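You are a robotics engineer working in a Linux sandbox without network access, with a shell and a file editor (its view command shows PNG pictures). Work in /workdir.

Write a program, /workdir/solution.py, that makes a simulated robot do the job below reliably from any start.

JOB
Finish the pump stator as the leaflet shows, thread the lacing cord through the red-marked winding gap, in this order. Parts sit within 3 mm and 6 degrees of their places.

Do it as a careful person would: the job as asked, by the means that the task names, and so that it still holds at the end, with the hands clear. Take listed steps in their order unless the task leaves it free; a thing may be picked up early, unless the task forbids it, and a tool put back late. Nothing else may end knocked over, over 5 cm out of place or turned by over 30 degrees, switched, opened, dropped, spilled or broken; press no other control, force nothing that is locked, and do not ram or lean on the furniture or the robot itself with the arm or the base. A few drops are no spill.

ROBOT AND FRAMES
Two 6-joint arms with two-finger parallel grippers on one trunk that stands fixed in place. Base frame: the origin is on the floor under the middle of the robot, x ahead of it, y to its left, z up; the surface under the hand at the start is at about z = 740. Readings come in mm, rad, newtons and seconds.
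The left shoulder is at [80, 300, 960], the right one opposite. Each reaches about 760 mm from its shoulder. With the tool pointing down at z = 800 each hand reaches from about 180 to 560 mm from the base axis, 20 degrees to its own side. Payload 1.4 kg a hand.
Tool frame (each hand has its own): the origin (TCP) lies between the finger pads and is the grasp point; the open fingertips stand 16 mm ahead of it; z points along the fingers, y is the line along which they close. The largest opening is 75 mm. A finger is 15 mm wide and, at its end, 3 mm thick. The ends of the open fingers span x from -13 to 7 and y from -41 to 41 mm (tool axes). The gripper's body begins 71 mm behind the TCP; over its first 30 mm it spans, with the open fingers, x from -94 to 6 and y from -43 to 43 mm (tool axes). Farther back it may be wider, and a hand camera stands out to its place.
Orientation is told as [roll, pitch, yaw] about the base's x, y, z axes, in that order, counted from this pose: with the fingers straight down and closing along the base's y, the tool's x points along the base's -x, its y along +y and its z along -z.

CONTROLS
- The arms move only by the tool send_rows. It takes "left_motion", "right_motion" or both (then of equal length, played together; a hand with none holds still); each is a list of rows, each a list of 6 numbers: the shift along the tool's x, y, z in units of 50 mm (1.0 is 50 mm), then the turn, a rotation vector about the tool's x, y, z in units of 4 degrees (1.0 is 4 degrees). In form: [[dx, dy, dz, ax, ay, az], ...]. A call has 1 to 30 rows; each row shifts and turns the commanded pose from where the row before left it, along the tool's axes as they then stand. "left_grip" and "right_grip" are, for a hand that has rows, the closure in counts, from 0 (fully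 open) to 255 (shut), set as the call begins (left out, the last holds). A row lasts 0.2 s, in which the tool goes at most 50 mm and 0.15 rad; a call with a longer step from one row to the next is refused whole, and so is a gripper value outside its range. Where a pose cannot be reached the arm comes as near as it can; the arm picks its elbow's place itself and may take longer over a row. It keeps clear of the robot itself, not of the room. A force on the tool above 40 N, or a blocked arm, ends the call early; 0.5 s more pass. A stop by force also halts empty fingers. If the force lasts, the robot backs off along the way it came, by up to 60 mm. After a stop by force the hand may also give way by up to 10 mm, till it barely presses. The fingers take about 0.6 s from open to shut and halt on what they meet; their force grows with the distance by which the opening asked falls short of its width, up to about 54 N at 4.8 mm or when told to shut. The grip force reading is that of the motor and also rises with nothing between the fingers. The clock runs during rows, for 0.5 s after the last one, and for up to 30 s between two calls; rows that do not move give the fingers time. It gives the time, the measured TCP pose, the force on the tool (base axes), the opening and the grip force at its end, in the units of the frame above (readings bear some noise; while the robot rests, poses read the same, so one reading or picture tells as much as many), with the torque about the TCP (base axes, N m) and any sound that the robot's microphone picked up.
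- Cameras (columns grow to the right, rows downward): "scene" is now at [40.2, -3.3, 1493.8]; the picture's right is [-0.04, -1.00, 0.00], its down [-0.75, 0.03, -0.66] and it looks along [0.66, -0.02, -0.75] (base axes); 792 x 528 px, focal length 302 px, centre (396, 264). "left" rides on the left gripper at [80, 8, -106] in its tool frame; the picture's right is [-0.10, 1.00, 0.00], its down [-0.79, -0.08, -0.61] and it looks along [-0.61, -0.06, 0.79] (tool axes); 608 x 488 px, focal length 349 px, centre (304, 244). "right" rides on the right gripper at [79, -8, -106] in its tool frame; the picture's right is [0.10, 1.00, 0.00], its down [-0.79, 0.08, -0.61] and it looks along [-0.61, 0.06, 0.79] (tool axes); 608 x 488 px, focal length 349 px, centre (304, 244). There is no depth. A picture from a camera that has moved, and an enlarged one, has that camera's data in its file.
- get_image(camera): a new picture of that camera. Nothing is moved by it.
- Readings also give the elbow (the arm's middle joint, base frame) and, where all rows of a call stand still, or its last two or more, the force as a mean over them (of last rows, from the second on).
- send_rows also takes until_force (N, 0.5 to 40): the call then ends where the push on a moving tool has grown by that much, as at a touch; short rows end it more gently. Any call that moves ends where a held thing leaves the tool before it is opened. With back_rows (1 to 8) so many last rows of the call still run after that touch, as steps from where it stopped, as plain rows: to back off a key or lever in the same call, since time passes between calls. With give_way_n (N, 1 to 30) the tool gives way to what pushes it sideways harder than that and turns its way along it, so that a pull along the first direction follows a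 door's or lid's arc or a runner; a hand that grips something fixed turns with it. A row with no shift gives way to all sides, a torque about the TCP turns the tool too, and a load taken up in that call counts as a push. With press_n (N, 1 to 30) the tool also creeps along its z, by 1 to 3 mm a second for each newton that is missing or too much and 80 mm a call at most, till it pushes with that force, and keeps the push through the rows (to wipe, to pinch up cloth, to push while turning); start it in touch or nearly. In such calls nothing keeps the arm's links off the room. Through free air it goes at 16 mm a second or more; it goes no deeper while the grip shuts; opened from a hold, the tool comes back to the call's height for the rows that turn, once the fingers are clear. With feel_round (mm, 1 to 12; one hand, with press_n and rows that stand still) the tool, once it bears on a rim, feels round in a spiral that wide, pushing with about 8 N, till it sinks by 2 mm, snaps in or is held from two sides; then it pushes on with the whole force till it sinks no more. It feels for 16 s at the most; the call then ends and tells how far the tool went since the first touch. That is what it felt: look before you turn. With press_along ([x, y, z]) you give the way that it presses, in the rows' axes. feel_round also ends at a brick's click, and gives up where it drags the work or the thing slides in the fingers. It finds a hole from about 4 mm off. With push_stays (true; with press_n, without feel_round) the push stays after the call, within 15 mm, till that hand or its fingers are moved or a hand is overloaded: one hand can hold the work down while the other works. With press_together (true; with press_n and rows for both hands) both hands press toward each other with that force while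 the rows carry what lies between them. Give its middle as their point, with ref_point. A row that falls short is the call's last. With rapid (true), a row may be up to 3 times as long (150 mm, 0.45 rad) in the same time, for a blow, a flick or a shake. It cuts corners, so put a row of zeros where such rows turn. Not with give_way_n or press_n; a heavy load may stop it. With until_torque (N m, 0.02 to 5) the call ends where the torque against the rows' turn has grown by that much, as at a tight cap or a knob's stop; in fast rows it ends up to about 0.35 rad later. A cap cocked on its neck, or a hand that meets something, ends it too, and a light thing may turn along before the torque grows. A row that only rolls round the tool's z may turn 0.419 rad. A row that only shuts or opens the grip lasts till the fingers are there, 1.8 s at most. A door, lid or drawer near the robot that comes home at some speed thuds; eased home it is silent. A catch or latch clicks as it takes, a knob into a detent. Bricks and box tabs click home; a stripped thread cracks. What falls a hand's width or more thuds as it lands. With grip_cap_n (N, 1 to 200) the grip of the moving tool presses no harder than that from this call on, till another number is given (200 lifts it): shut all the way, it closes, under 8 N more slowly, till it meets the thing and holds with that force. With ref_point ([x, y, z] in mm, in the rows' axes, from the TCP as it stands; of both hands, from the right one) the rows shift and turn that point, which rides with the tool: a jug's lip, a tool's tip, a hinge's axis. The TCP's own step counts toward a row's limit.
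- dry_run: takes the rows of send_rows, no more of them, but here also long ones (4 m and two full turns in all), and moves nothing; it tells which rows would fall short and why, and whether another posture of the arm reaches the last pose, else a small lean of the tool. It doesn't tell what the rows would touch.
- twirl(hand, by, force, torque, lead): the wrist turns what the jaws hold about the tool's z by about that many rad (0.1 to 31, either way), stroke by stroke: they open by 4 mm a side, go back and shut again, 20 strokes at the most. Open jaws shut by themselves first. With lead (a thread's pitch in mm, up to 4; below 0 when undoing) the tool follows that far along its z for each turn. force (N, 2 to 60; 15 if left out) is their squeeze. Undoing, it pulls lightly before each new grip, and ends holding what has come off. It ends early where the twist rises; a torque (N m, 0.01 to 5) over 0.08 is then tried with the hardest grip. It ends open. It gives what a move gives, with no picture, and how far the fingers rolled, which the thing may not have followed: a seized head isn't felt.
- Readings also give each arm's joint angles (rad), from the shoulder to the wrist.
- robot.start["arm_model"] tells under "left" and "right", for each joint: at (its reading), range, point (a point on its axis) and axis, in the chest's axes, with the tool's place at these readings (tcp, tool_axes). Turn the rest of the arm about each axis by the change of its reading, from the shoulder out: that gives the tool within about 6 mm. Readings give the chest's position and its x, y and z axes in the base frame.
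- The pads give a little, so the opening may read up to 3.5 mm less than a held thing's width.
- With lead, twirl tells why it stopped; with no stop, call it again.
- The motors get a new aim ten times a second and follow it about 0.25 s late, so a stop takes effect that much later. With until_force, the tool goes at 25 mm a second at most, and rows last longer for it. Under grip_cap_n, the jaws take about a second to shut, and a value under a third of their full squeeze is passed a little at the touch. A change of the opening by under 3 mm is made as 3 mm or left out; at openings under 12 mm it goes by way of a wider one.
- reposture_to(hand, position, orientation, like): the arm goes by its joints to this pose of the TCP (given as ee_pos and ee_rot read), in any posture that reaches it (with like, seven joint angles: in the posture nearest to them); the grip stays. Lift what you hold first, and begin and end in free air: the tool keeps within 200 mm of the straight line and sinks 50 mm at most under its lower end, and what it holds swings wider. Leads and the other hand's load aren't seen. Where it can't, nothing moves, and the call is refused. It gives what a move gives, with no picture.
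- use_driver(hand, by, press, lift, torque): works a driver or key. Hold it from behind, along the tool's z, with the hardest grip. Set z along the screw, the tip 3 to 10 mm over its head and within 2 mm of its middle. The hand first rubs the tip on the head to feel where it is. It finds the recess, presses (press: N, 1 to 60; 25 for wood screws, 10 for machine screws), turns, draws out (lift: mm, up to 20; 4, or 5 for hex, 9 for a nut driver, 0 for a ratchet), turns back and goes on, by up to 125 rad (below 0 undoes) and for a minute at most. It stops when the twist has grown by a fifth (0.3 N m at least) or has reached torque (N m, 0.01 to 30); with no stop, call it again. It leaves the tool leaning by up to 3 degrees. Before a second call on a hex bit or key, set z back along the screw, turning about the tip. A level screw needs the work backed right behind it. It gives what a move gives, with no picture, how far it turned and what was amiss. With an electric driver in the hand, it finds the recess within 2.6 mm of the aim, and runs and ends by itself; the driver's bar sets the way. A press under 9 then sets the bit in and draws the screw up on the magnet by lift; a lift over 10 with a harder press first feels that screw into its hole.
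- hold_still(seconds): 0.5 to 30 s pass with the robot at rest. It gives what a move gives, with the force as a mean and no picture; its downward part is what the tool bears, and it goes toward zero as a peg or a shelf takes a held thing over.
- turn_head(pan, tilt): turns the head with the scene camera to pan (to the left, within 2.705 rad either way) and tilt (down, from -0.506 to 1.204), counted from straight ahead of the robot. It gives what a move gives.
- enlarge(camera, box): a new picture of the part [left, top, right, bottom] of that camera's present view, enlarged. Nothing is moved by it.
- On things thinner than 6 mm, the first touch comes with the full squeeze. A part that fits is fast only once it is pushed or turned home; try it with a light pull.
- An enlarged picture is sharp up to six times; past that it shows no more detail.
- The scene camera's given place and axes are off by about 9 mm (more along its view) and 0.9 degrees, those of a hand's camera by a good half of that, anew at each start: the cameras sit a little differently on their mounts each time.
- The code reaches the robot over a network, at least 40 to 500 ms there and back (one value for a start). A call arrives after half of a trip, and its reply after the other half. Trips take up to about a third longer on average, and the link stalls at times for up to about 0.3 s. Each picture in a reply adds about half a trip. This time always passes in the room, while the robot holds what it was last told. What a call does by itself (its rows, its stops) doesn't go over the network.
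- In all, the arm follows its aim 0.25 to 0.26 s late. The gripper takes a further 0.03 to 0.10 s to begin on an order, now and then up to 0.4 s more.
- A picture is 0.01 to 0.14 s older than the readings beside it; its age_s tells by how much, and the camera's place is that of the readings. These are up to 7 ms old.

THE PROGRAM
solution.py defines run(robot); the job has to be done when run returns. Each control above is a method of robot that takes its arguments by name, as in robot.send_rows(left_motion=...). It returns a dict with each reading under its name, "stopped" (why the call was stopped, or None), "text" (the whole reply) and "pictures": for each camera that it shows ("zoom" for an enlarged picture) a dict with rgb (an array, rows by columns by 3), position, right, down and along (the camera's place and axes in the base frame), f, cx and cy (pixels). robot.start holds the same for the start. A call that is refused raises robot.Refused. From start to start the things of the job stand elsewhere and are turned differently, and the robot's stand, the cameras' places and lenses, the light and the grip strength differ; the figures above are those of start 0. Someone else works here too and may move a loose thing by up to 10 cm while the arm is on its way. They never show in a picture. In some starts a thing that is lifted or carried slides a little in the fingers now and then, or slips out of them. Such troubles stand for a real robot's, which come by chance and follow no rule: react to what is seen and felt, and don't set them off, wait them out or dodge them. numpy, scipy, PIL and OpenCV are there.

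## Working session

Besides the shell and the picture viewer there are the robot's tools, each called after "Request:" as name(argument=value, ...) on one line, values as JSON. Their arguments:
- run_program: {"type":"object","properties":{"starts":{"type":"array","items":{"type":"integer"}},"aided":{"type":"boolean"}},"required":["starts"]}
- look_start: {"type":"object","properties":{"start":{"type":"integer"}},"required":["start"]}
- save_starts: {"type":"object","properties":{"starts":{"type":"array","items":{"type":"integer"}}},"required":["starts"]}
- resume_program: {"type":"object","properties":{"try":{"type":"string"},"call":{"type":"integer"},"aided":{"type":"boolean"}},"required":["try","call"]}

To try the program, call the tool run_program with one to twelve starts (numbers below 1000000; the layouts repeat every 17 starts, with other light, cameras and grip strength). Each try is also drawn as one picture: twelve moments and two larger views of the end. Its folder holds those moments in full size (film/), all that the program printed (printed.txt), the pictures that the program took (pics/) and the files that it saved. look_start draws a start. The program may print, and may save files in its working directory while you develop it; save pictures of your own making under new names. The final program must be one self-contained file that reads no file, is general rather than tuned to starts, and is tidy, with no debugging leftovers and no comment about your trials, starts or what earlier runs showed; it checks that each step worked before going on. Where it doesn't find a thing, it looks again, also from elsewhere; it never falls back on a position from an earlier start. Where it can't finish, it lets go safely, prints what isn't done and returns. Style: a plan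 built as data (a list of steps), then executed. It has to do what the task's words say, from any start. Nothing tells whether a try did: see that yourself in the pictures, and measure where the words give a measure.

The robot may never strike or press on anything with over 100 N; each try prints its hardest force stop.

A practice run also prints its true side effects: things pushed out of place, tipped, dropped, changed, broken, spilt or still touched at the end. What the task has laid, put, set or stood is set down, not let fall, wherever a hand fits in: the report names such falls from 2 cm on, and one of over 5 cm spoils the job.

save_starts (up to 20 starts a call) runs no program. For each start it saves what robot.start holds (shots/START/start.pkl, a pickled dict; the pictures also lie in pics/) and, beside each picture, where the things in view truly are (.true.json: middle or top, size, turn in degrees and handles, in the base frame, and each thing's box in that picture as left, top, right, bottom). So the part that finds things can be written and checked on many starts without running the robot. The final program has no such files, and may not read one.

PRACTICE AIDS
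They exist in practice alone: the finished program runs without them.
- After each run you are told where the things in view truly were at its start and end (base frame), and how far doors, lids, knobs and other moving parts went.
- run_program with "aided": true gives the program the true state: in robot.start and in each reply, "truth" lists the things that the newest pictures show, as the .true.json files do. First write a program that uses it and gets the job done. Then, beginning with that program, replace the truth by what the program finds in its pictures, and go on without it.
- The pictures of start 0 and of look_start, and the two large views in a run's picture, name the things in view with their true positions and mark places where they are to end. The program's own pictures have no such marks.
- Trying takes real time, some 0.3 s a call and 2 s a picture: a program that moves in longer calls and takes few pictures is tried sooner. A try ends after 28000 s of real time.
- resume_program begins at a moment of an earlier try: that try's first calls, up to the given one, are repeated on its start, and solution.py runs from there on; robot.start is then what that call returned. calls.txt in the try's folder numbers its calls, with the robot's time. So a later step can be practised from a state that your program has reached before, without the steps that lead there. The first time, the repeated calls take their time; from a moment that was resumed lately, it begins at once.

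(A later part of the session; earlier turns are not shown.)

```bash
cd /workdir/dev; cat ovs.py; ./py ovs.py 4 0.62 070_start194:169,170,171,172,173,174,175,176 070_start173:228,229,230,231; cat shapes.py
```

```text
import sys,cv2
from sheet import sheet
ims=[];lab=[]
for a in sys.argv[3:]:
    run,idx=a.split(':')
    for i in idx.split(','):
        ims.append(cv2.imread(f'/workdir/runs/{run}/ov/{int(i):03d}.jpg')[:,:,::-1]); lab.append(run.split('start')[1]+':'+i)
sheet(ims,'/tmp/s.png',int(sys.argv[1]),lab,float(sys.argv[2]))
from vision import *

# ---------------------------------------------------------------- the stator and its parts

BENCH = -95.0


class Stator:
    """Its frame has the origin in the middle of the stack's top and x toward the open slots."""

    PITCH = 22.5
    BORE, TOOTH, OUTSIDE = 40.9, 6.23, 75.0
    RING = (50.0, 70.0, 16.0, 31.0)
    SLOT, WEDGE_TOP, WEDGE_REST = 44.4, 11.0, 9.0
    GROOVE, GROOVE_FLOOR, GROOVE_PLAY = 60.0, 18.5, 1.25
    LEAD, COLLAR_TOP, LEAD_TOP, COLLAR, WIRE = 66.0, 39.0, 93.0, 4.25, 1.4
    LEADS = {"blue": 112.5, "yellow": 90.0, "red": 67.5}
    OPEN_SLOTS = (-56.25, -33.75, -11.25, 11.25, 33.75, 56.25)
    POCKETS = (22.5, -22.5, -67.5)
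    TIES = (45, 0, -45, -90, 135, 157.5, 180, -157.5)
    GAP, KNOT = -135.0, (-63.0, -33.0, 24.0)
    MARK = (4.55, 16.5, 62.0)
    POSTS = (180, 60, -60)
    TIE = (1.8, 49.0, 71.0, 32.0)

    def __init__(self):
        self.spots = np.vstack([line(station(angle, self.LEAD, 36)[:3, 3], station(angle, self.LEAD, 92)[:3, 3], 3)
                                for angle in self.LEADS.values()])
        self.wedged = {a for a in np.arange(-168.75, 180, self.PITCH) if a not in self.OPEN_SLOTS}

    def solid(self, points):
        x, y, z = points.T
        radius, angle = np.hypot(x, y), np.degrees(np.arctan2(y, x))
        beside = np.abs(np.radians(angle % self.PITCH - self.PITCH / 2)) * radius
        inner, outer, low, high = self.RING
        stack = (z < -0.3) & (radius > self.BORE + 0.8) & (radius < self.OUTSIDE - 0.4)
        ring = ((radius - (inner + outer) / 2) / 10.8) ** 4 + ((z - (low + high) / 2) / 8.3) ** 4 < 1
        legs = (z > 0) & (z < high - 5) & (radius > 48.5) & (radius < 61) & (beside < 4.3 + np.maximum(z - 8, 0) / 2)
        wedges = (z < self.WEDGE_TOP - 0.4) & (np.abs(radius - self.SLOT) < 1.2) & (beside < 4.2)
        return stack | ring | legs | (wedges & np.isin(self.slot_of(points), list(self.wedged)))

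    def distance(self, points):
        flat = np.c_[np.hypot(points[:, 0], points[:, 1]), points[:, 2]]
        found = [box_distance(flat, (58, -45), (17, 45)), box_distance(flat, (60, 23.5), (6.5, 4)) - 4.5,
                 box_distance(flat, (54, 8), (7, 8)), box_distance(flat, (47, -91), (47, 4))]
        found += [box_distance(apply(inv(station(angle)), points), (85, 0, -58), (12, 10, 35)) for angle in self.POSTS]
        found.append(self.lead_distance(points))
        found.append(np.where(np.isin(self.slot_of(points), list(self.wedged)),
                              box_distance(flat, (self.SLOT, 0), (1.6, self.WEDGE_TOP)), np.inf))
        return np.min(found, 0)

    def lead_distance(self, points):
        feet = [station(angle, self.LEAD)[:3, 3] for angle in self.LEADS.values()]
        return np.min([rod_distance(points, foot + Z * 31, foot + Z * top, radius)
                       for foot in feet for top, radius in ((self.LEAD_TOP - 1.5, 1.5), (36, self.COLLAR))], 0)

    def slot_of(self, points):
        return (np.degrees(np.arctan2(points[:, 1], points[:, 0])) // self.PITCH + 0.5) * self.PITCH

    def features(self, eye):
        """The edges of teeth, wedges, leads, the red mark, ties and the stack that face the eye."""
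        def facing(T, sign):
            return sign * apply(inv(T), eye)[0] > 0.3 * np.linalg.norm(eye[:2] - T[:2, 3])

        for angle in np.arange(0, 360, self.PITCH):
            T, w = station(angle, self.BORE), self.TOOTH
            if facing(T, -1):
                yield moved(T, edge((0, 1 - w, 0), (0, w - 1, 0), Z, DARK, 1.2))
                for side in (-1, 1):
                    yield moved(T, edge((0, side * w, -1), (0, side * w, -25), side * Y, DIM, 2))
        for angle in self.wedged:
            T = station(angle, self.SLOT)
            yield moved(T, box_edges(apply(inv(T), eye), (1.5, 4.5), 2, self.WEDGE_TOP, RED, foot=False))
        for colour, angle in self.LEADS.items():
            centre = station(angle, self.LEAD)[:3, 3]
            cue = {"blue": BLUE, "yellow": (-1.0, 1.4, -0.3, 0), "red": (0.4, -1.4, 1.0, 0)}[colour]
            yield flanks(eye, centre, self.COLLAR, self.COLLAR_TOP - 7, self.COLLAR_TOP - 1, cue, 0.7)
            yield flanks(eye, centre, self.WIRE, self.COLLAR_TOP + 3, self.LEAD_TOP - 2, EITHER, 2)
            away = unit(np.r_[centre[:2] - eye[:2], 0]) * np.sign(eye[2] - self.LEAD_TOP)
            top, across = centre + Z * self.LEAD_TOP + away * 0.8, np.cross(Z, away) * 0.5
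            yield edge(top - across, top + across, Z + away, EITHER, 0.2)
        half, drop, start = self.MARK
        for radius, sign in ((self.OUTSIDE + 0.1, 1), (self.BORE - 0.1, -1)):
            T = station(self.GAP, radius)
            if facing(T, sign):
                for side in (-1, 1):
                    yield moved(T, edge((0, side * half, -1), (0, side * half, 1 - drop), side * Y, RED, 1))
                yield moved(T, edge((0, 1 - half, -drop), (0, half - 1, -drop), -Z, RED, 0.4))
        if eye[2] > 15:
            T = station(self.GAP)
            yield moved(T, edge((start, 1 - half, 0), (start, half - 1, 0), -X, RED, 0.6))
            for side in (-1, 1):
                yield moved(T, edge((start + 1, side * half, 0), (74, side * half, 0), side * Y, RED, 1))
            rim = arc(self.OUTSIDE, 0, (1, 0), EITHER, 3)
            yield rim[(unit(eye - rim[:, :3]) * rim[:, 6:9]).sum(1) < 0]
        for angle in self.TIES:
            T = station(angle)
            half, inner, outer, top = self.TIE
            sight = unit(apply(inv(T), eye) - (60, 0, top))
            for side in (-1, 1):
                if sight[2] > 0.3 and abs(sight[1]) < 1.2 * sight[2]:
                    yield moved(T, edge((56, side * half, top), (64, side * half, top), side * Y, WHITE, 1.2))
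                for radius, sign in ((inner, -1), (outer, 1)):
                    if sign * sight[0] > 0.6:
                        yield moved(T, edge((radius, side * half, 20), (radius, side * half, 27), side * Y, WHITE, 1.2))
        if np.hypot(*eye[:2]) > self.OUTSIDE + 5:
            yield flanks(eye, np.zeros(3), self.OUTSIDE, -25, -1, EITHER, 1.5)

    def behind_leads(self, points, eye):
        rays, behind = points - eye, np.zeros(len(points), bool)
        lengths = np.hypot(rays[:, 0], rays[:, 1])
        for angle in self.LEADS.values():
            foot = station(angle, self.LEAD)[:3, 3]
            along = rays[:, :2] @ (foot - eye)[:2] / lengths
            x, y, z = (eye + rays * (along / lengths)[:, None] - foot).T
            radius = np.where(z < self.COLLAR_TOP, self.COLLAR, self.WIRE) + 0.3
            behind |= (along > 0) & (along < lengths - 6) & (z < self.LEAD_TOP) & (z > self.RING[3]) & (np.hypot(x, y) < radius)
        return behind

    def edges(self, eye):
        rows = np.vstack(list(self.features(eye)))
        return rows[~hidden(rows[:, :3], eye, self.solid) & ~self.behind_leads(rows[:, :3], eye)]


def box_edges(eye, half, low, high, cue, foot=True, trim=0.8, step=1.5):
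    """The contour of an upright box."""
    lows, highs = np.r_[-half[0], -half[1], low], np.r_[half[0], half[1], high]
    rows = []
    for along in range(3):
        i, j = (along + 1) % 3, (along + 2) % 3
        for si in (-1, 1):
            for sj in (-1, 1):
                corner = np.where(np.eye(3)[i] * si + np.eye(3)[j] * sj > 0, highs, lows)
                on_foot = along != 2 and corner[2] == low
                if ((eye[i] - corner[i]) * si > 0) != ((eye[j] - corner[j]) * sj > 0) and (foot or not on_foot):
                    a, b = corner.copy(), corner.copy()
                    a[along], b[along] = lows[along] + trim, highs[along] - trim
                    rows.append(edge(a, b, np.eye(3)[i] * si + np.eye(3)[j] * sj, cue, step))
    return np.vstack(rows) if rows else np.zeros((0, 13))


def level_ring(half, z):
    return np.array([(x * half[0], y * half[1], z) for x in (-1, 1) for y in (-1, 1)])


class Part:
    """A loose part. Its frame has the origin at the end that goes in first, and z along its length.

    In its rack, which is RACK high, that end stands FOOT over the bench. SHOWN is the stretch that shows when it is in place.
    It may lie at any of the ROLLS; LOOKALIKES are the turns that can't be told from afar then. A search is SURE at that rating.
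    """

    TURNS, ROLLS, LOOKALIKES, CORD, SURE = (0, 180), (0,), (HERE, turn(Z, 90)), np.inf, 0.45
    seated, lost, misses = False, False, 0

    def __init__(self, T, racked=False):
        self.T, self.home, self.racked = T, T, racked
        self.middle = Z * self.LENGTH / 2
        self.half = np.r_[self.HALF, self.LENGTH / 2]
        self.spots = np.vstack([line(corner, corner + Z * self.LENGTH, 4) for corner in level_ring(self.HALF, 0)])

    @classmethod
    def symmetries(cls):
        return [flip @ turn(Z, angle) for flip in (HERE, shift(Z * cls.LENGTH) @ turn(X, 180)) for angle in cls.TURNS]

    def twins(self):
        """The poses that this part may be taken to have; one from a rack keeps its sides as they are."""
        return [self.T] if self.racked else [self.T @ S for S in self.symmetries()]

    def edges(self, eye):
        return contour(self.CORNERS, eye, self.CUE)

    def distance(self, points):
        return box_distance(points, self.middle, self.half)

    @classmethod
    def lying(cls, roll=0):
        """Its pose when it lies level with its middle at the origin and its leading end toward x."""
        return turn(Y, -90) @ turn(Z, roll) @ shift(-Z * cls.LENGTH / 2)

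    def favour(self, view, T):
        """What else in a picture speaks for this pose."""
        return 0.0

    @property
    def centre(self):
        return apply(self.T, self.middle)

    def spine(self, low, high):
        return line(Z * low, Z * high, 3)


class Wedge(Part):
    NAME, CUE, HALF, LENGTH = "slot wedge", (1.0, -1.4, 0, 0), (1.5, 4.5), 62.0
    FOOT, RACK, SHOWN = 8.0, 28.0, (55, 62)
    CORNERS = np.vstack([level_ring((1, 3.5), 0), level_ring(HALF, 2), level_ring(HALF, 60), level_ring((1, 3.5), 62)])


class Sleeve(Part):
    HALF, LENGTH = (3.8, 3.8), 45.0
    FOOT, RACK, SHOWN, LOOKALIKES = 20.0, 20.0, (10, 45), (HERE,)
    CORNERS = np.array([station(angle, radius, z)[:3, 3] for angle in range(0, 360, 15)
                        for radius, z in ((3.4, 0), (3.82, 0.4), (3.82, 44.6), (3.4, 45))])

    def edges(self, eye):
        """Its contour, and the near half of the rim that faces the eye."""
        toward = np.degrees(np.arctan2(eye[1], eye[0]))
        rims = [arc(3.45, z, (0, way), EITHER, 0.3, (toward - 50, toward + 50))
                for z, way in ((0.15, -1), (self.LENGTH - 0.15, 1)) if way * unit(eye - Z * z)[2] > 0.3]
        return np.vstack([contour(self.CORNERS, eye, self.CUE, (1.5, 0.3)), *rims])

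    def twins(self):
        return [T @ turn(Z, angle) for T in super().twins()[::2] for angle in range(0, 360, 15)]

    def distance(self, points):
        return box_distance(np.c_[np.hypot(points[:, 0], points[:, 1]), points[:, 2]], (0, 22.5), (3.8, 22.5))


class BlueSleeve(Sleeve):
    NAME, CUE, COLOUR = "blue sleeve", BLUE, "blue"


class YellowSleeve(Sleeve):
    NAME, CUE, COLOUR, SURE = "yellow sleeve", YELLOW, "yellow", 0.36


class RedSleeve(Sleeve):
    NAME, CUE, COLOUR, SURE = "red sleeve", RED, "red", 0.55


class Separator(Part):
    """A thin sheet, bent round a centre that lies on its -x."""

    NAME, CUE, HALF, LENGTH = "phase separator", STRAW, (0.5, 17.0), 28.0
    FOOT, RACK, SHOWN = 12.0, 20.0, (20, 28)
    RADIUS, SPAN, TURNS, ROLLS, SURE = 60.0, 16.3, (0,), (0, 180), 0.38
    LOOKALIKES = [shift(Z * 14) @ turn(X, spin) @ turn(Z, roll) @ shift(-Z * 14) for spin in (0, 90) for roll in (0, 180)]
    # Their rack goes on in a plate with the bodkin's two rests: middles, from the last separator, and half sizes.
    RACK_END = (((-1, 31, 10), (25, 7, 10)), ((-1, 82, 2), (14, 44, 2)), ((-1, 77, 7), (10, 3, 7)), ((-1, 117, 7), (10, 3, 7)))

    def __init__(self, T, racked=False):
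        super().__init__(T, racked)
        self.spots = np.array([self.on_sheet(angle, z) for angle in np.linspace(-self.SPAN, self.SPAN, 9)
                               for z in np.linspace(0, self.LENGTH, 6)])
        joints = np.array([[self.on_sheet(angle, z, out) for z in (0, self.LENGTH) for out in (-self.HALF[0], self.HALF[0])]
                           for angle in np.linspace(-self.SPAN, self.SPAN, 6)])
        self.pieces = np.concatenate([joints[:-1], joints[1:]], 1)

    def on_sheet(self, angle, z, out=0.0):
        return station(angle, self.RADIUS + out, z)[:3, 3] - X * self.RADIUS

    def spine(self, low, high):
        return self.spots[(self.spots[:, 2] >= low) & (self.spots[:, 2] <= high)]

    def edges(self, eye):
        return outline(self.pieces, eye, self.CUE)

    def distance(self, points):
        x, y, z = (points + X * self.RADIUS).T
        return box_distance(np.c_[np.hypot(x, y) - self.RADIUS, np.arctan2(y, x) * self.RADIUS, z], self.middle, self.half)


class Bodkin(Part):
    """Its point leads; the cord leaves its other end and reaches CORD mm from the knot on the stator."""

    NAME, CUE, HALF, LENGTH, CORD = "lacing bodkin", YELLOW, (1.5, 2.5), 58.0, 270.0
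    SHOWN, ROLLS, EYE = (0, 15), (0, 90), 54.0
    LOOKALIKES = [flip @ turn(Z, roll) for flip in (HERE, shift(Z * LENGTH) @ turn(X, 180)) for roll in range(0, 360, 90)]
    CORNERS = np.vstack([level_ring((1.35, 0.15), 0.4), level_ring((1.35, 2.3), 8), level_ring((1.35, 2.3), 57.9)])

    @classmethod
    def symmetries(cls):
        return [turn(Z, angle) for angle in cls.TURNS]

    def twins(self):
        return [self.T]

    @property
    def tail(self):
        return apply(self.T, Z * self.LENGTH)

    def edges(self, eye):
        rows = [contour(self.CORNERS, eye, self.CUE, (1.5, 0.6)), flanks(eye, np.zeros(3), 0.95, 60, 63, WHITE, 0.5)]
        sight = unit(eye - self.middle)
        if (np.abs(sight[:2]) * self.HALF[::-1] > 0.55).all():
            crease = np.r_[np.sign(sight[:2]) * (1.35, 2.3), 0]
            rows.append(edge(crease + Z * 9, crease + Z * 56, crease, EITHER))
        if unit(eye - Z * self.EYE)[0] > 0.3:
            rows.append(moved(shift(self.HALF[0], 0, self.EYE) @ turn(Y, 90), arc(1.1, 0, (1, 0), (-0.8, -0.2, 0.6, 0), 0.35)))
        return np.vstack(rows)

    def favour(self, view, T):
        """The white cord tells its tail from its point."""
        ways = [turn(axis, angle)[:3, 2] for axis in (X, Y) for angle in range(-60, 61, 6)]
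        arcs = self.middle + np.multiply.outer(range(3, 12), ways)
        blues = (sample(view.shades, view.project(apply(T, self.middle + arcs * way))[0])[..., 2] for way in (1, -1))
        tail, point = (np.median(blue.max(1)) for blue in blues)
        return 0.3 * np.tanh(2 * (tail - point))

    def cord(self, view, T):
        """Frames on the bench, 2 mm apart with x along the cord, that follow it from the tail in a picture from above."""
        tail = view.at_height(view.project(apply(T, Z * self.LENGTH))[0], BENCH + 1.5)
        traces = [(0, [shift(tail) @ headed(unit(T[:3, 2] * (1, 1, 0))) @ shift(Y * aside)]) for aside in range(-3, 4)]
        probes = [[(x, y, 0) for x in (0.5, 1.5, 2.5)] for y in (-2.5, -0.5, 0.5, 2.5)]
        for _ in range(33):
            bends = [(score - angle ** 2 / 1000, frames, frames[-1] @ turn(Z, angle))
                     for score, frames in traces for angle in range(-24, 25, 6)]
            blue = sample(view.shades, view.project([apply(bend, probes) for _, _, bend in bends])[0])[..., 2].mean(2)
            traces = [(score + across @ (-1, 1, 1, -1), frames + [bend @ shift(X * 2)])
                      for (score, frames, bend), across in zip(bends, blue)]
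            traces = heapq.nlargest(30, traces, key=lambda trace: trace[0])
        return list(itertools.takewhile(lambda frame: view.frames(frame[:3, 3], 10), traces[0][1]))


class Rests:
    """The bodkin's two rests and their plate, given as boxes."""

    def __init__(self, boxes):
        self.boxes = boxes

    def edges(self, eye):
        rows = []
        for (middle, half), (along, i, j) in itertools.product(self.boxes, ((X, Y, Z), (Y, X, Z), (Z, X, Y))):
            for one, other in itertools.product((i, -i), (j, -j) if along is Z else (j,)):
                corner, way = middle + (half - 0.2) * (one + other), along * (half - 1)
                if max((eye - corner) @ one, (eye - corner) @ other) > 0:
                    rows.append(edge(corner - way, corner + way, one + other, EITHER, 1 + half[1] / 40))
        return np.vstack(rows)
```

View /tmp/s.png

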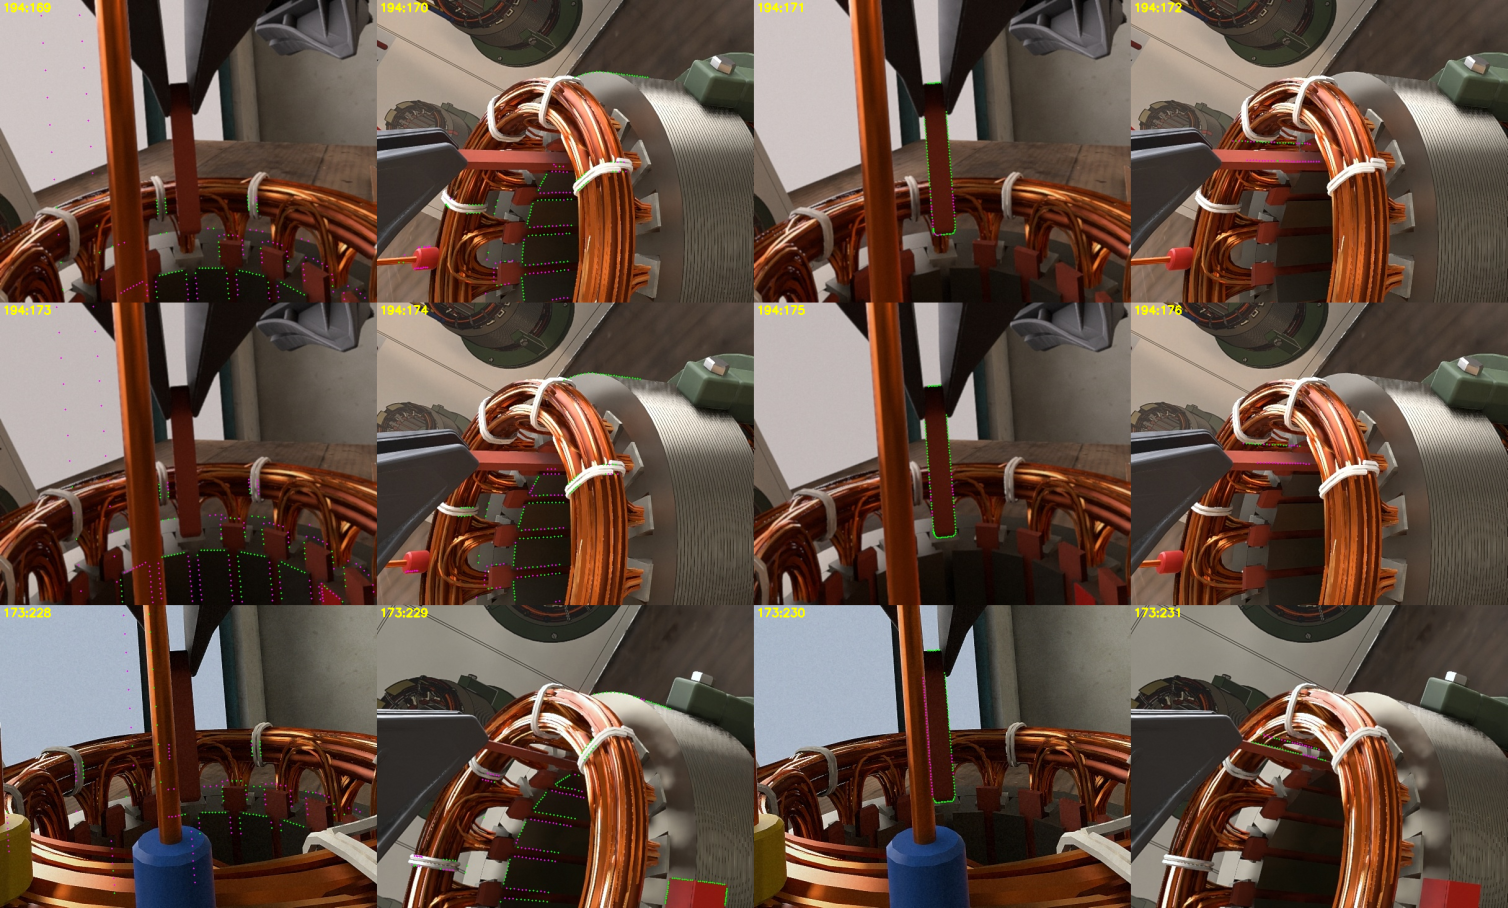

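```bash
cd /workdir/dev; cat vision.py; grep -n "class Fingers" -A32 body.py
```

```text
from geom import *

# ---------------------------------------------------------------- fitting outlines to pictures

# A cue weighs a pixel's four shades so that the inside of an edge scores high.
DARK, DIM = (-0.6, -0.25, -0.15, 0), (-1.6, -0.2, -0.2, 0)
RED, BLUE, YELLOW = (1.3, -1.3, 0, 0), (-0.8, 0, 0.8, 0), (0, 1.0, -1.0, 0)
COPPER, WHITE, STRAW, EITHER = (0.8, 0, -0.8, 0), (-0.6, 0, 0.8, 0), (0, 0, 0, 1.0), (0, 0, 0, 0)


def shades(rgb):
    """The logarithms of red, green and blue, and the likeness to pale yellow paper, which the sun may bleach to white."""
    levels = np.log(rgb + 12)
    warm, yellow = levels[..., 0] - levels[..., 1], levels[..., 1] - levels[..., 2]
    straw = np.maximum(yellow - np.abs(warm - 0.05) - 1.5 * np.maximum(warm - 0.3, 0) - 0.05, 0)
    glare = np.clip((rgb[..., :2].min(-1) - 215) / 30, 0, 1)
    return np.concatenate([levels, (1.5 * straw + 0.25 * glare)[..., None]], -1)


class View:
    """A picture with its camera's pose (x right, y down, z along)."""

    def __init__(self, picture, T=None):
        self.rgb = np.asarray(picture["rgb"])
        self.plain = self.rgb.astype(np.float32)
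        self.shades = shades(self.plain)
        self.f, self.centre = picture["f"], np.array([picture["cx"], picture["cy"]]) - 0.5
        axes = np.column_stack([picture[k] for k in ("right", "down", "along")])
        self.told = pose(Rotation.from_matrix(axes).as_matrix(), picture["position"])
        self.T = self.told if T is None else T
        self.size = np.array(self.rgb.shape[1::-1])
        self.screens, self.blurred = [], {}

    def project(self, points):
        local = apply(inv(self.T), points)
        depth = np.maximum(local[..., 2], 1.0)
        return self.centre + self.f * local[..., :2] / depth[..., None], depth

    def ray(self, pixel):
        xy = (np.asarray(pixel, float) - self.centre) / self.f
        return unit(np.concatenate([xy, np.ones_like(xy[..., :1])], -1) @ self.T[:3, :3].T)

    def at_height(self, pixel, z):
        ray, eye = self.ray(pixel), self.T[:3, 3]
        return eye + ray * ((z - eye[2]) / ray[..., 2])[..., None]

    def frames(self, points, border=4):
        pixels, depth = self.project(points)
        return ((pixels > border) & (pixels < self.size - 1 - border)).all(-1) & (depth > 20)

    def shows(self, points):
        shown = self.frames(points)
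        for screen in self.screens:
            shown[shown] = ~hidden(points[shown], self.T[:3, 3], screen)
        return shown


def hidden(points, eye, solid):
    """Which of the points have something solid on the way to the eye."""
    span = np.linalg.norm(eye - points, axis=1)
    steps = np.r_[np.arange(2, 20, 1.5), np.arange(20, 150, 3.0), np.arange(150, 420, 9.0)]
    steps = steps[steps < span.max(initial=0) - 20]
    if not len(steps):
        return np.zeros(len(points), bool)
    spots = points[:, None] + unit(eye - points)[:, None] * steps[:, None]
    return (solid(spots.reshape(-1, 3)).reshape(spots.shape[:2]) & (steps < span[:, None] - 20)).any(1)


def sample(image, pixels):
    flat = pixels.reshape(-1, pixels.shape[-2], 2).astype(np.float32)
    values = cv2.remap(image, flat, None, cv2.INTER_LINEAR, borderMode=cv2.BORDER_REPLICATE)
    return values.reshape(pixels.shape[:-1] + image.shape[2:])


def edge(a, b, outward, cue, step=1.5):
    """Rows of point, direction, outward direction and cue along a straight edge."""
    a, b = np.asarray(a, float), np.asarray(b, float)
    count = max(1, int(np.linalg.norm(b - a) / step))
    points = a + (b - a) * ((np.arange(count) + 0.5) / count)[:, None]
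    return np.hstack([points, np.tile(np.r_[unit(b - a), outward, cue], (count, 1))])


def arc(radius, z, outward, cue, step, span=(0, 360), centre=(0, 0)):
    """The same along a level arc; outward is given as (radial, upward)."""
    count = max(1, int(np.radians(span[1] - span[0]) * radius / step))
    angles = np.radians(span[0] + (span[1] - span[0]) * (np.arange(count) + 0.5) / count)
    radial = np.c_[np.cos(angles), np.sin(angles), np.zeros(count)]
    return np.hstack([radial * radius + np.r_[centre, z], np.cross(Z, radial),
                      radial * outward[0] + Z * outward[1], np.tile(cue, (count, 1))])


def moved(T, edges):
    R = T[:3, :3]
    return np.hstack([apply(T, edges[:, :3]), edges[:, 3:6] @ R.T, edges[:, 6:9] @ R.T, edges[:, 9:]])


def flanks(eye, centre, radius, low, high, cue, step=1.5):
    """The two contour lines of an upright cylinder."""
    toward = np.r_[eye[:2] - centre[:2], 0]
    lean = radius / np.linalg.norm(toward)
    rows = []
    for side in (-1, 1):
        normal = unit(toward) * lean + side * np.cross(Z, unit(toward)) * np.sqrt(max(1 - lean ** 2, 0))
        foot = np.r_[centre[:2], 0] + normal * radius
        rows.append(edge(foot + Z * low, foot + Z * high, normal, cue, step))
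    return np.vstack(rows)


def contour(corners, eye, cue, steps=(1.2, 0.6)):
    """The contour of the convex body with these corners; steps are for long and for short edges."""
    middle = corners.mean(0)
    sight = unit(middle - eye)
    across = unit(np.cross(sight, (0.31, 0.52, 0.8)))
    rays = corners - eye
    flat = np.c_[rays @ across, rays @ np.cross(sight, across)] / (rays @ sight)[:, None]
    ring = corners[cv2.convexHull((flat * 1000).astype(np.float32), returnPoints=False)[:, 0]]
    rows = []
    for a, b in zip(ring, np.roll(ring, -1, 0)):
        outward = unit(np.cross(a - eye, b - eye))
        rows.append(edge(a, b, outward * np.sign(outward @ (a - middle)), cue, steps[int(np.linalg.norm(b - a) < 12)]))
    return np.vstack(rows)


def outline(pieces, eye, cue):
    """The outline of several convex bodies together."""
    contours = [contour(corners, eye, cue) for corners in pieces]
    rows = np.vstack(contours)
    beside = rows[:, :3] + 0.15 * rows[:, 6:9] - eye
    return rows[~np.any([(beside @ each[:, 6:9].T < 0).all(1) for each in contours], 0)]


def image_edges(view, edges):
    """Pixels of edge points and their outward unit normals in the picture."""
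    pixels, depth = view.project(edges[:, :3])
    along = unit(view.project(edges[:, :3] + 0.1 * edges[:, 3:6])[0] - pixels)
    normals = np.c_[along[:, 1], -along[:, 0]]
    outward = view.project(edges[:, :3] + 0.1 * edges[:, 6:9])[0] - pixels
    return pixels, normals * np.where((normals * outward).sum(1) < 0, -1, 1)[:, None], depth


def contrast(difference, cues):
    """How well a step in colour (inside less outside) suits each edge's cue."""
    signed = np.einsum("n...c,nc->n...", difference, cues)
    unsigned = np.abs(difference[..., :3]).mean(-1)
    free = ~cues.any(1).reshape((-1,) + (1,) * (signed.ndim - 1))
    return np.maximum(np.where(free, unsigned, signed), 0)


def saturated(strength):
    return strength / (strength + 0.25)


def falls(profile):
    """The drop from inside to outside at each place along profiles across edges."""
    return (2 * (profile[:, 2:-4] + profile[:, 1:-5] - profile[:, 4:-2] - profile[:, 5:-1])
            + profile[:, :-6] - profile[:, 6:]) / 5


def seek_edges(view, edges, reach):
    """For each edge point, the offset (pixels) to the likeliest step within reach, and its strength."""
    pixels, normals, _ = image_edges(view, edges)
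    pitch = max(0.5, reach / 12)
    half = int(np.ceil(reach / pitch)) + 18
    offsets = np.arange(-half, half + 1) * pitch
    along = np.c_[normals[:, 1], -normals[:, 0]]
    lines = pixels[:, None] + normals[:, None] * offsets[:, None]
    profile = sum(sample(view.plain, lines + along[:, None] * k) for k in (-2, -1, 0, 1, 2)) / 5
    steps = contrast(falls(shades(profile)), edges[:, 9:])
    # The soft border of a shadow goes on falling to both sides; a true edge does not.
    steps = saturated(np.maximum(steps[:, 10:-10] - np.minimum(steps[:, :-20], steps[:, 20:]), 0))
    profile, offsets = profile[:, 10:-10], offsets[13:-13]
    here = steps[:, 4:-4]
    merit = here * (here >= steps[:, 3:-5]) * (here > steps[:, 5:-3]) * np.exp(-0.5 * (offsets[4:-4] / (0.6 * reach)) ** 2)
    rows, best = np.arange(len(edges)), merit.argmax(1) + 4
    strength = np.where(merit.max(1) > 0, steps[rows, best], 0)
    # Logarithms draw an edge toward its darker side, so its exact place is read from plain values.
    drops = falls(profile)
    drops = np.einsum("nkc,nc->nk", drops, unit(drops[rows, best]))
    for _ in range(3):
        best = best - 1 + np.argmax([drops[rows, best + k] for k in (-1, 0, 1)], 0)
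    a, b, c = (drops[rows, best + k] for k in (-1, 0, 1))
    fine = 0.5 * (a - c) / np.minimum(a - 2 * b + c, -1e-6)
    return offsets[best] + np.clip(fine, -0.5, 0.5) * pitch, strength


def seen_edges(shape, T, view):
    """The edges of a shape at pose T that the view shows, in the shape's frame."""
    eye = apply(inv(T), view.T[:3, 3])
    edges = shape.edges(eye)
    endwise = np.abs((unit(eye - edges[:, :3]) * edges[:, 3:6]).sum(1))
    edges = edges[endwise < (0.95 if 2 * (endwise < 0.95).sum() > len(edges) else 0.998)]
    return edges[view.shows(apply(T, edges[:, :3]))]


# A fitted pose, the share of its edges that were found, their number, the pose's covariance, a finer measure
# than the share by which to compare fits, and the same for the few edges that fix a slim shape lengthwise.
Fit = collections.namedtuple("Fit", "T share count covariance merit ends", defaults=(0.0, 0, None, 0.0, 0.0))


def refine(shape, views, T, doubt, reaches=(10, 6, 4, 2.5, 2), prior=None):
    """Pull the shape's edges onto the pictures' edges; doubt tells how far it may stray from prior."""
    prior = T if prior is None else prior
    stiffness = np.diag(1 / doubt ** 2) if doubt.ndim == 1 else np.linalg.inv(doubt)
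    result = Fit(T)
    for reach in reaches:
        matches = []
        for view in views:
            local = seen_edges(shape, T, view)
            if len(local) >= 4:
                edges = moved(T, local)
                pixels, normals, _ = image_edges(view, edges)
                offsets, strength = seek_edges(view, edges, reach)
                matches.append((view, local[:, :3], normals, (pixels * normals).sum(1) + offsets, strength))
        if not matches:
            return result
        strength = np.concatenate([match[4] for match in matches])
        for scale in (reach, reach / 2, reach / 3, max(reach / 5, 0.5)):
            rows, misses = [], []
            for view, local, normals, found, _ in matches:
                points = apply(T, local)
                pixels, depth = view.project(points)
                lean = -(normals * (pixels - view.centre)).sum(1) / view.f
                push = (np.c_[normals, lean] @ view.T[:3, :3].T) * (view.f / depth)[:, None]
                rows.append(np.hstack([push, np.cross(points - T[:3, 3], push)]))
                misses.append(found - (pixels * normals).sum(1))
            rows, misses = np.vstack(rows), np.concatenate(misses)
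            weights = np.where(strength > 0.15, strength, 0) / (1 + (misses / scale) ** 2) ** 2
            weights = weights / max(1.5, reach / 2) ** 2
            normal = rows.T @ (rows * weights[:, None]) + stiffness
            T = nudged(T, np.linalg.solve(normal, rows.T @ (misses * weights) + stiffness @ twist_to(T, prior)))
        good = (strength > 0.2) & (np.abs(misses) < 1.2)
        merits = np.minimum(strength / 0.4, 1) / (1 + misses ** 2)
        normals = np.vstack([match[2] for match in matches])
        endwise = (normals @ np.linalg.eigh(normals.T @ normals)[1][:, 0]) ** 2
        result = Fit(T, good.mean(), int(good.sum()), np.linalg.inv(normal),
                     merits.sum() / (len(merits) + 4), merits @ endwise / (endwise.sum() + 2))
    return result


def slide(shape, view, T, reach, blur=1.5):
    """Shift the shape across the picture, by up to reach pixels, to where its edges suit best."""
    edges = seen_edges(shape, T, view)
    if len(edges) < 8:
        return 0.0, T
    edges = moved(T, edges[::len(edges) // 250 + 1])
    pixels, normals, depth = image_edges(view, edges)
    if blur not in view.blurred:
        view.blurred[blur] = cv2.GaussianBlur(view.shades, (0, 0), blur * 0.7)
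    smooth = view.blurred[blur]
    steps = np.arange(-reach, reach + 1, blur * 1.3)
    shifts = np.stack(np.meshgrid(steps, steps), -1).reshape(-1, 2)
    spots, across = pixels[:, None] + shifts, normals[:, None] * blur * 1.2
    suits = saturated(contrast(sample(smooth, spots - across) - sample(smooth, spots + across), edges[:, 9:]))
    score = suits.mean(0) * (1 - 0.15 * (shifts ** 2).sum(1) / reach ** 2)
    best = score.argmax()
    middle = pixels.mean(0)
    way = (view.ray(middle + shifts[best]) - view.ray(middle)) * depth.mean()
    return score[best], shift(way) @ T


def best_fit(shape, views, guesses, stray, prior, doubt, keep=3):
    """Slide the guesses over the first view by up to stray mm, and refine the best of them."""
    view = views[0]
    reach = float(np.clip(stray * view.f / np.linalg.norm(prior[:3, 3] - view.T[:3, 3]), 6, 150))
    blur = max(1.5, reach / 26)
    slid = sorted((slide(shape, view, guess, reach, blur) for guess in guesses), key=lambda s: -s[0])
    reaches = (5 * blur, 3.5 * blur, 2.5 * blur, 4, 2.5, 2)
    fits = [refine(shape, views, guess, doubt, reaches, prior) for _, guess in slid[:keep]]
    return max(fits, key=lambda fit: fit.merit, default=Fit(prior))


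def locate(shape, views, T, doubt, tries=1, keep=3):
    """Find the shape near pose T, from so many guesses."""
    covariance = np.diag(doubt ** 2) if doubt.ndim == 1 else doubt
    sight = unit(T[:3, 3] - views[0].T[:3, 3])
    chance = np.random.default_rng(len(views) + tries)
    guesses = [T]
    for depth in np.linspace(-2, 2, tries - 1) * np.sqrt(sight @ covariance[:3, :3] @ sight):
        guesses.append(nudged(T, np.r_[sight * depth, chance.multivariate_normal(np.zeros(6), covariance)[3:]]))
    return best_fit(shape, views, guesses, 2.5 * np.sqrt(np.diag(covariance)[:3].max()), T, doubt, keep)


def slopes_of(view, cue):
    """How steeply the cue falls in each of 16 directions, at half the picture's size and with a margin."""
    smooth = cv2.GaussianBlur(view.shades @ np.float32(cue), (0, 0), 1.5)
    dx, dy = (cv2.Sobel(smooth, cv2.CV_32F, k, 1 - k)[::2, ::2] / 2 for k in (1, 0))
    return [np.pad(saturated(np.maximum(-dx * float(np.cos(a)) - dy * float(np.sin(a)), 0)), 150) for a in np.arange(16) * np.pi / 8]


def scan(view, slopes, edges, middle, count):
    """The scores and level shifts with which these edges suit the picture best, in an upright strip of it round their middle."""
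    edges = edges[::len(edges) // 90 + 1]
    pixels, normals, _ = image_edges(view, edges)
    centre = view.project(middle)[0]
    left, right = (np.clip(centre[0] + np.array([-0.12, 0.12]) * view.size[0], 0, view.size[0]) / 2).astype(int)
    score = np.zeros((view.size[1] // 2, right - left), np.float32)
    ways = np.round(np.arctan2(normals[:, 1], normals[:, 0]) * 8 / np.pi).astype(int) % 16
    for (column, row), way in zip(np.clip((pixels - centre) / 2 + 150, 0, 300).round().astype(int), ways):
        score += slopes[way][row:row + len(score), column + left:column + right]
    rows, columns = np.nonzero(score == cv2.dilate(score, np.ones((15, 15), np.uint8)))
    return [(score[rows[k], columns[k]] / len(ways), view.at_height((2 * (left + columns[k]), 2 * rows[k]), middle[2]) - middle)
            for k in np.argsort(-score[rows, columns])[:count]]
105:class Fingers:
106-    """The fingers' outline as their own camera sees it."""
107-
108-    OUTER = ((7, 3.3, 16), (7, 7.86, -10.15), (7, 20.36, -40))
109-    INNER = ((7, 0, 16), (-4.15, 0, 16), (-24, 1.26, -1), (-42, 2.89, -19))
110-
111-    def __init__(self, opening):
112-        rows = []
113-        for side in (-1, 1):
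114-            for chain, outward in ((self.OUTER, Y * side), (self.INNER, Z - X / 2)):
115-                corners = (np.array(chain) + Y * opening / 2) * (1, side, 1)
116-                rows += [edge(a + unit(b - a), b - unit(b - a), outward, EITHER, 1.2)
117-                         for a, b in zip(corners, corners[1:])]
118-        self.rows = np.vstack(rows)
119-
120-    def edges(self, eye):
121-        return self.rows
```

```bash
cd /workdir/dev; sed -n 1,150p hands.py; cat devlog.py | head -120
```

```text
from grips import *

# ---------------------------------------------------------------- taking hold of parts


class Hands(Planner):
    DRIFT = np.diag(spread(0.8, 0.4) ** 2)
    SNUG = np.r_[1.2, 0.4, 1.2, np.radians([1, 2, 1])]
    SLID = np.r_[5, 0.4, 5, np.radians([1.5, 10, 1.5])]
    # A hoisted bodkin comes down here with its tail along x, so that the slack of its cord can't fall across it.
    LANDING = station(Stator.GAP + 8, 175, BENCH) @ turn(Z, -28)

    def settle(self, arm, goal, tolerance, tries=5):
        """Bring the tool to the goal by its readings, but no deeper than what it bears on."""
        moving = arm.glide(goal)
        for _ in range(tries):
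            miss = twist_to(arm.tool, goal)[:3]
            log("  settle", miss, arm.force)
            miss[2] *= miss[2] > 0 or arm.force[2] < 3.5
            if not moving or np.linalg.norm(miss * (1, 1, 0.7)) < tolerance:
                break
            moving = arm.glide(shift(0.8 * miss) @ arm.aim)

    def lead(self, arm, carried, goal, way, step, force=3.5, steer=0.6, give=12):
        """Advance a pose that rides on the tool along this way to the goal; False if it bears on something first."""
        lag = max(arm.lag @ way, 0)
        for _ in range(30):
            here = arm.tool @ carried
            miss = twist_to(here, goal)
            ahead = miss[:3] @ way
            log("  lead", ahead, miss[:3] - ahead * way, "lag", arm.lag, arm.force)
            if ahead < 1.2:
                return True
            if -arm.force @ way > force or arm.lag @ way > lag + give:
                break
            advance = min(ahead, max(ahead / 2, 2.5), step) * way + steer * (miss[:3] - ahead * way)
            turning = steer * miss[3:] * (np.linalg.norm(miss[3:]) > np.radians(1))
            if not arm.glide(nudged(here, np.r_[advance, turning]) @ inv(here) @ arm.aim, pause=2):
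                break
        return False

    def exposed(self, part):
        """Points along a part that are not sunk in a rack, the stator or a hand."""
        points = apply(part.T, part.spine(0, part.LENGTH))
        covered = self.solid_for(None, HERE, part)(points)
        return points if covered.all() else points[~covered]

    def look_at(self, arm, part, doubt, tries, wider=None):
        """Find a part in a hand's own picture, as that arm's readings place it; a poor fit is tried again with the wider doubt."""
        stray = np.sqrt(np.diag(doubt)[:3].max())
        view = self.screen(self.photo(arm, part.centre, part.LENGTH + 25 + 5 * stray), part)
        fit = locate(part, [view], part.T, doubt, tries)
        if fit.share < 0.7 and wider is not None:
            other = locate(part, [view], part.T, wider, 8)
            log("  wide", fit.share, "->", other.share, other.count, twist_to(part.T, other.T))
            fit = other if other.share > max(fit.share + 0.15, 0.75) else fit
        log("look", arm.name, part.NAME, fit.share, fit.count, twist_to(part.T, fit.T),
            np.sqrt(np.diag(fit.covariance))[:3] if fit.count else None, view=view, items=[(part, fit.T)])
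        return fit if fit.count >= 15 else Fit(part.T)

    def lookout(self, arm, part, tool, again):
        """A posture near this hold from which the part is seen from another side."""
        near = arm.joints_for(tool @ shift(-Z * self.BACK_OFF)) + self.chance.normal(0, 0.4 * again, 6)
        unwanted = np.array([unit(part.centre - (tool @ arm.mount)[:3, 3]), part.T[:3, 2]])
        others = [arm.partner.joints] if arm.partner.held else []
        alike = 0.8 if part.racked or others else 0.4

        def cost(sights, postures):
            return np.abs(postures - near) @ (2, 2, 1, 1, 1, 0.5) + 10 * np.maximum(np.abs(sights @ unwanted.T) - alike, 0).sum(1)

        try:
            return self.vantage(arm, self.exposed(part), part, cost, (0 if others else 15, 70), (170, 240), others)
        except Unreachable:
            return arm.joints_for(tool @ shift(-Z * self.BACK_OFF))

    def make_out(self, arm, part, hold, doubt, opening, demands=(0.72, 0.62, 0.52, 0.45)):
        """Look at a part from one place after another till the best fit meets the demand; gives it with its sight line, or None."""
        sightings = []
        for again, demand in enumerate(demands):
            self.travel(arm, self.lookout(arm, part, part.T @ hold.T, again > 0), opening)
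            fit = self.look_at(arm, part, np.diag(doubt ** 2) * (3 if again else 1), 24 if again else 8)
            sightings.append((fit, np.r_[unit(part.centre - arm.camera[:3, 3]), 0, 0, 0]))
            best = max(sightings, key=lambda sighting: sighting[0].share)
            if best[0].share > demand:
                return best
        return None

    def close_in(self, arm, part, hold, doubt):
        """Steer a hand to just short of its hold on a part, by its own pictures."""
        sighting = self.make_out(arm, part, hold, doubt, hold.opening)
        if not sighting:
            raise Trouble(f"the {part.NAME} is not to be seen in the other hand") if arm.partner.held else Lost(part)
        fit, sight = sighting
        if part.racked and not arm.partner.held:
            family = next(family for family in self.racks if isinstance(part, family))
            self.move_rack(family, apply(fit.T, part.middle) - part.centre, part)
        part.T, doubt = fit.T, fit.covariance + 3 * self.DRIFT
        self.travel(arm, arm.joints_for(part.T @ hold.T @ shift(-Z * self.BACK_OFF)))
        # One picture leaves the distance in doubt, so that is settled from here before the fingers come near.
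        fit = self.look_at(arm, part, doubt, 3, doubt + np.outer(sight, sight) * 11 ** 2)
        if fit.share > 0.7:
            part.T = nudged(part.T, sight * (twist_to(part.T, fit.T) @ sight))
        self.settle(arm, part.T @ hold.T @ shift(-Z * 14), 2.5)
        fit = self.look_at(arm, part, doubt, 3, doubt + np.outer(sight, sight) * 6 ** 2)
        if fit.share > 0.4:
            part.T = fit.T

    def grasp(self, arm, part, hold, doubt):
        """Shut the fingers on a part; the hands may still creep meanwhile, so the hold is read off afterward."""
        self.close_in(arm, part, hold, doubt)
        offered = inv(arm.partner.tool) @ part.T
        self.settle(arm, part.T @ hold.T, 1.2)
        log("closing", bool(arm.partner.held), twist_to(HERE, inv(part.T @ hold.T) @ arm.tool))
        shut = any(arm.rest(5 if hold.force > 8 else 14, opening=0, grip_cap_n=hold.force) for _ in range(2))
        astray = twist_to(HERE, inv((arm.partner.tool @ offered if arm.partner.held else part.T) @ hold.T) @ arm.tool)
        log("closed", arm.opening, astray, arm.force)
        if not shut or not -3.5 < arm.opening - hold.width < 2 or arm.opening < min(hold.width - 2, 0.7):
            part.lost, part.misses = not (part.racked or arm.partner.held), part.misses + 1
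            self.back_off(arm, hold.opening)
            raise Trouble(f"the fingers missed the {part.NAME}")
        arm.keep(part, Hold(hold.T @ nudged(HERE, astray * (1, 0, 1, 0, 1, 0)), hold.width))

    def back_off(self, arm, opening):
        arm.held = None
        arm.rest(4, opening=opening)
        arm.glide(arm.aim @ shift(-Z * (self.BACK_OFF + 10)))

    def move_rack(self, family, way, without):
        """Where one part of a rack proves to stand elsewhere, so does the rest of that rack."""
        way = way * (1, 1, 0)
        self.racks[family] = [(middle + way, half) for middle, half in self.racks[family]]
        for part in self.standing([without]):
            if isinstance(part, family) and part.racked and not part.seated:
                part.T = shift(way) @ part.T

    def slack(self, arm, doubt):
        """The covariance of the held part's pose for this doubt in the tool's frame."""
        lever = leverage(arm.tool, (arm.tool @ arm.in_hand)[:3, 3])
        return lever @ np.diag(doubt ** 2) @ lever.T

    def fit_held(self, arm, view, may_have_slid=True):
        """Find the held part in its own hand's picture; a fit that is too poor has no covariance."""
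        part, prior = arm.held, arm.tool @ arm.expected
        self.screen(view, part)
        log_held(self, arm, view, may_have_slid)
        fit = refine(part, [view], arm.tool @ arm.in_hand, self.slack(arm, self.SNUG), (8, 5, 3, 2), prior)
        if min(fit.share, fit.ends) < 0.7 and may_have_slid:
            other = locate(part, [view], prior, self.slack(arm, self.SLID), 8, 2)
            log("  wide", fit.share, fit.ends, "->", other.share, other.ends, other.count, twist_to(HERE, inv(prior) @ other.T))
            gain = other.share - fit.share + max(other.ends - fit.ends - 0.1, 0)
"""development logging: log() prints to log.txt and keeps overlays"""
import builtins,time,os,pickle,cv2,numpy as np
import vision
np.set_printoptions(precision=2,suppress=True,linewidth=200)
T0=time.time(); N=[0]; STATE={'calls':0}
def fmt(a):
    if isinstance(a,(float,np.floating)): return f'{a:.2f}'
    if isinstance(a,np.ndarray) and a.shape==(6,) and STATE.get('deg',True): return str(np.r_[a[:3],np.degrees(a[3:])])
    return str(a).replace('np.float64','').replace('np.float32','').replace('array','')
def overlay(view,items):
    im=view.rgb.copy()
    for shape,T in items:
        e=vision.seen_edges(shape,T,view)
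        if len(e)==0: continue
        e=vision.moved(T,e); px,n,_=vision.image_edges(view,e); off,st=vision.seek_edges(view,e,2.5)
        for p,o,s in zip(px,off,st):
            cv2.circle(im,(int(round(p[0])),int(round(p[1]))),1,(0,255,0) if s>0.2 and abs(o)<1.2 else (255,0,255),-1)
    return im[::-1,::-1] if view.size[0]<700 else im
def log(*a,view=None,items=(),seat=None,part=None):
    tag=''
    if seat is not None and not STATE.get('offline'):
        S=np.r_[LAY[SOF[int(os.getcwd().split('start')[-1].split('_')[0])%17]],840]-5
        ts=STATE.get('truth',[]); ts=ts if isinstance(ts,list) else ts['things']
        cs=[np.array(t['centre'])-S for t in ts if t['name'].split()[-1]==part.NAME.split()[-1]]
        c=min(cs,key=lambda c:np.linalg.norm(c-part.centre),default=None)
        o=seat.T[:3,3]*(1,1,0); o=o/np.linalg.norm(o); R=np.array([o,np.cross((0,0,1),o),(0,0,1)])
        a=(*a,'lift',seat.offset(part.T)[0]-seat.STROKE,'err',R@(part.centre-c) if c is not None and np.linalg.norm(part.centre-c)<14 else None)
    if view is not None and not STATE.get('offline'):
        os.makedirs('ov',exist_ok=True); N[0]+=1; tag=f'[ov{N[0]}]'
        cv2.imwrite(f'ov/{N[0]:03d}.jpg',overlay(view,items)[:,:,::-1])
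        if not STATE.get('light'): pickle.dump(dict(png=cv2.imencode('.png',view.rgb)[1],f=view.f,centre=view.centre,T=view.T,items=[(type(s).__name__,T) for s,T in items]),open(f'ov/{N[0]:03d}.pkl','wb'))
    line=f"{time.time()-T0:5.0f} c{STATE.get('calls',0)} t{STATE.get('time',0):.0f} "+' '.join(fmt(x) for x in a)+' '+tag
    if STATE.get('offline'): print(line)
    else:
        with open('log.txt','a') as f: f.write(line+'\n')
builtins.log=log
class Spy:
    """counts calls, keeps the truth"""
    def __init__(s,robot):
        s.r=robot; s.start=robot.start; s.Refused=robot.Refused; s.truth=robot.start.get('truth')
        log('wall clock',time.time())
    def __getattr__(s,name):
        def call(**k):
            if time.time()-T0>STATE.get('limit',1e9) or os.path.exists('STOP') or os.path.exists('/workdir/dev/STOP'): raise RuntimeError('time limit')
            r=getattr(s.r,name)(**k); STATE['calls']=STATE.get('calls',0)+1
            if 'time' in r: STATE['time']=r['time']
            if r.get('truth'): s.truth=STATE['truth']=r['truth']
            if r.get('stopped'): log('STOPPED',r['stopped'])
            snd=[l for l in r.get('text','').split('\n') if 'sound' in l or 'heard' in l or 'short' in l]
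            if snd: log('TEXT',snd)
            return r
        return call
import copy
def checkpoint(b,tag=''):
    """save the program's state beside the number of calls made"""
    if STATE.get('offline'): return
    holders=[b]+b.arms; robot=b.robot
    for h in holders: h.robot=None
    try:
        os.makedirs('cp',exist_ok=True); pickle.dump(b,open(f"cp/{STATE['calls']}.pkl",'wb'))
    finally:
        for h in holders: h.robot=robot
    log('CHECKPOINT',STATE['calls'],tag)
builtins.checkpoint=checkpoint
def restore(robot,run,call,cls=None):
    b=pickle.load(open(f'/workdir/runs/{run}/cp/{call}.pkl','rb')); STATE['calls']=call
    if cls: b.__class__=cls
    for h in [b]+b.arms: h.robot=robot
    for a in b.arms:
        if not hasattr(a,'adrift'): a.adrift=False
        if not hasattr(a,'untrimmed'): a.untrimmed=None
        if not hasattr(a,'expected'): a.expected=a.in_hand
    if isinstance(b.racks,list):
        import shapes; r=b.racks; b.racks={shapes.Sleeve:r[:3],shapes.Separator:r[3:6]+r[12:],shapes.Wedge:r[6:12]}
    for p in b.parts: p.__dict__={**type(p)(p.T).__dict__,**p.__dict__}
    for st in getattr(b,'steps',[]):
        for a in st.arguments:
            if type(a).__name__=='Gap': a.__dict__.update(type(a)().__dict__)
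    return b
def load(run,k):
    d=pickle.load(open(f'/workdir/runs/{run}/ov/{k:03d}.pkl','rb'))
    rgb=cv2.imdecode(d['png'],1); T=d['T']
    v=vision.View(dict(rgb=rgb,f=d['f'],cx=d['centre'][0]+.5,cy=d['centre'][1]+.5,right=T[:3,0],down=T[:3,1],along=T[:3,2],position=T[:3,3]))
    v.items=d['items']; return v

LAY=[(600,50),(550,50),(550,0),(600,0),(550,100),(500,150),(550,-50),(600,-50)]
SOF={0:0,1:1,4:1,5:1,9:1,13:1,15:1,2:2,3:3,8:3,14:3,6:4,12:4,7:5,16:5,10:6,11:7}
def log_truth(name):
    if STATE.get('offline'): return
    S=np.r_[LAY[SOF[int(os.getcwd().split('start')[-1].split('_')[0])%17]],840]-5
    out=[]
    for t in STATE.get('truth',[]) if isinstance(STATE.get('truth',[]),list) else STATE['truth']['things']:
        kind=t['name'].split()[-1]
        if kind in('wedge','separator','sleeve','bodkin') and (name=='ALL' or kind==name.split()[-1]):
            c=np.array(t['centre'])-S; r=np.hypot(*c[:2])
            if r<100: out.append(f"{t['name'][:1]}{kind[:2]} a{np.degrees(np.arctan2(c[1],c[0])):.1f} r{r:.1f} z{c[2]:.0f} t{t['tilt']} y{t['yaw']:.0f}")
            elif kind=='bodkin' or t['tilt']>8: out.append(f"{t['name']} {c} t{t['tilt']} y{t['yaw']:.0f}")
    log('TRUTH',' | '.join(out))
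builtins.log_truth=log_truth

def log_held(b,arm,view,may):
    """keep what fit_held needs, for tests"""
    if STATE.get('offline') or not STATE.get('held'): return
    holders=[b]+b.arms; robot=b.robot; kept={k:getattr(b,k) for k in ('stances','meetings','finger_gaps')}
    for h in holders: h.robot=None
    for k in kept: setattr(b,k,{})
    try:
        os.makedirs('held',exist_ok=True)
        pickle.dump(dict(job=b,arm=arm,may=may,png=cv2.imencode('.png',view.rgb)[1],f=view.f,centre=view.centre,T=view.T,ov=N[0]+1,caller=__import__('sys')._getframe(2).f_code.co_name),open(f"held/{STATE['calls']:04d}.pkl",'wb'))
    finally:
        for h in holders: h.robot=robot
        for k in kept: setattr(b,k,kept[k])
builtins.log_held=log_held
```

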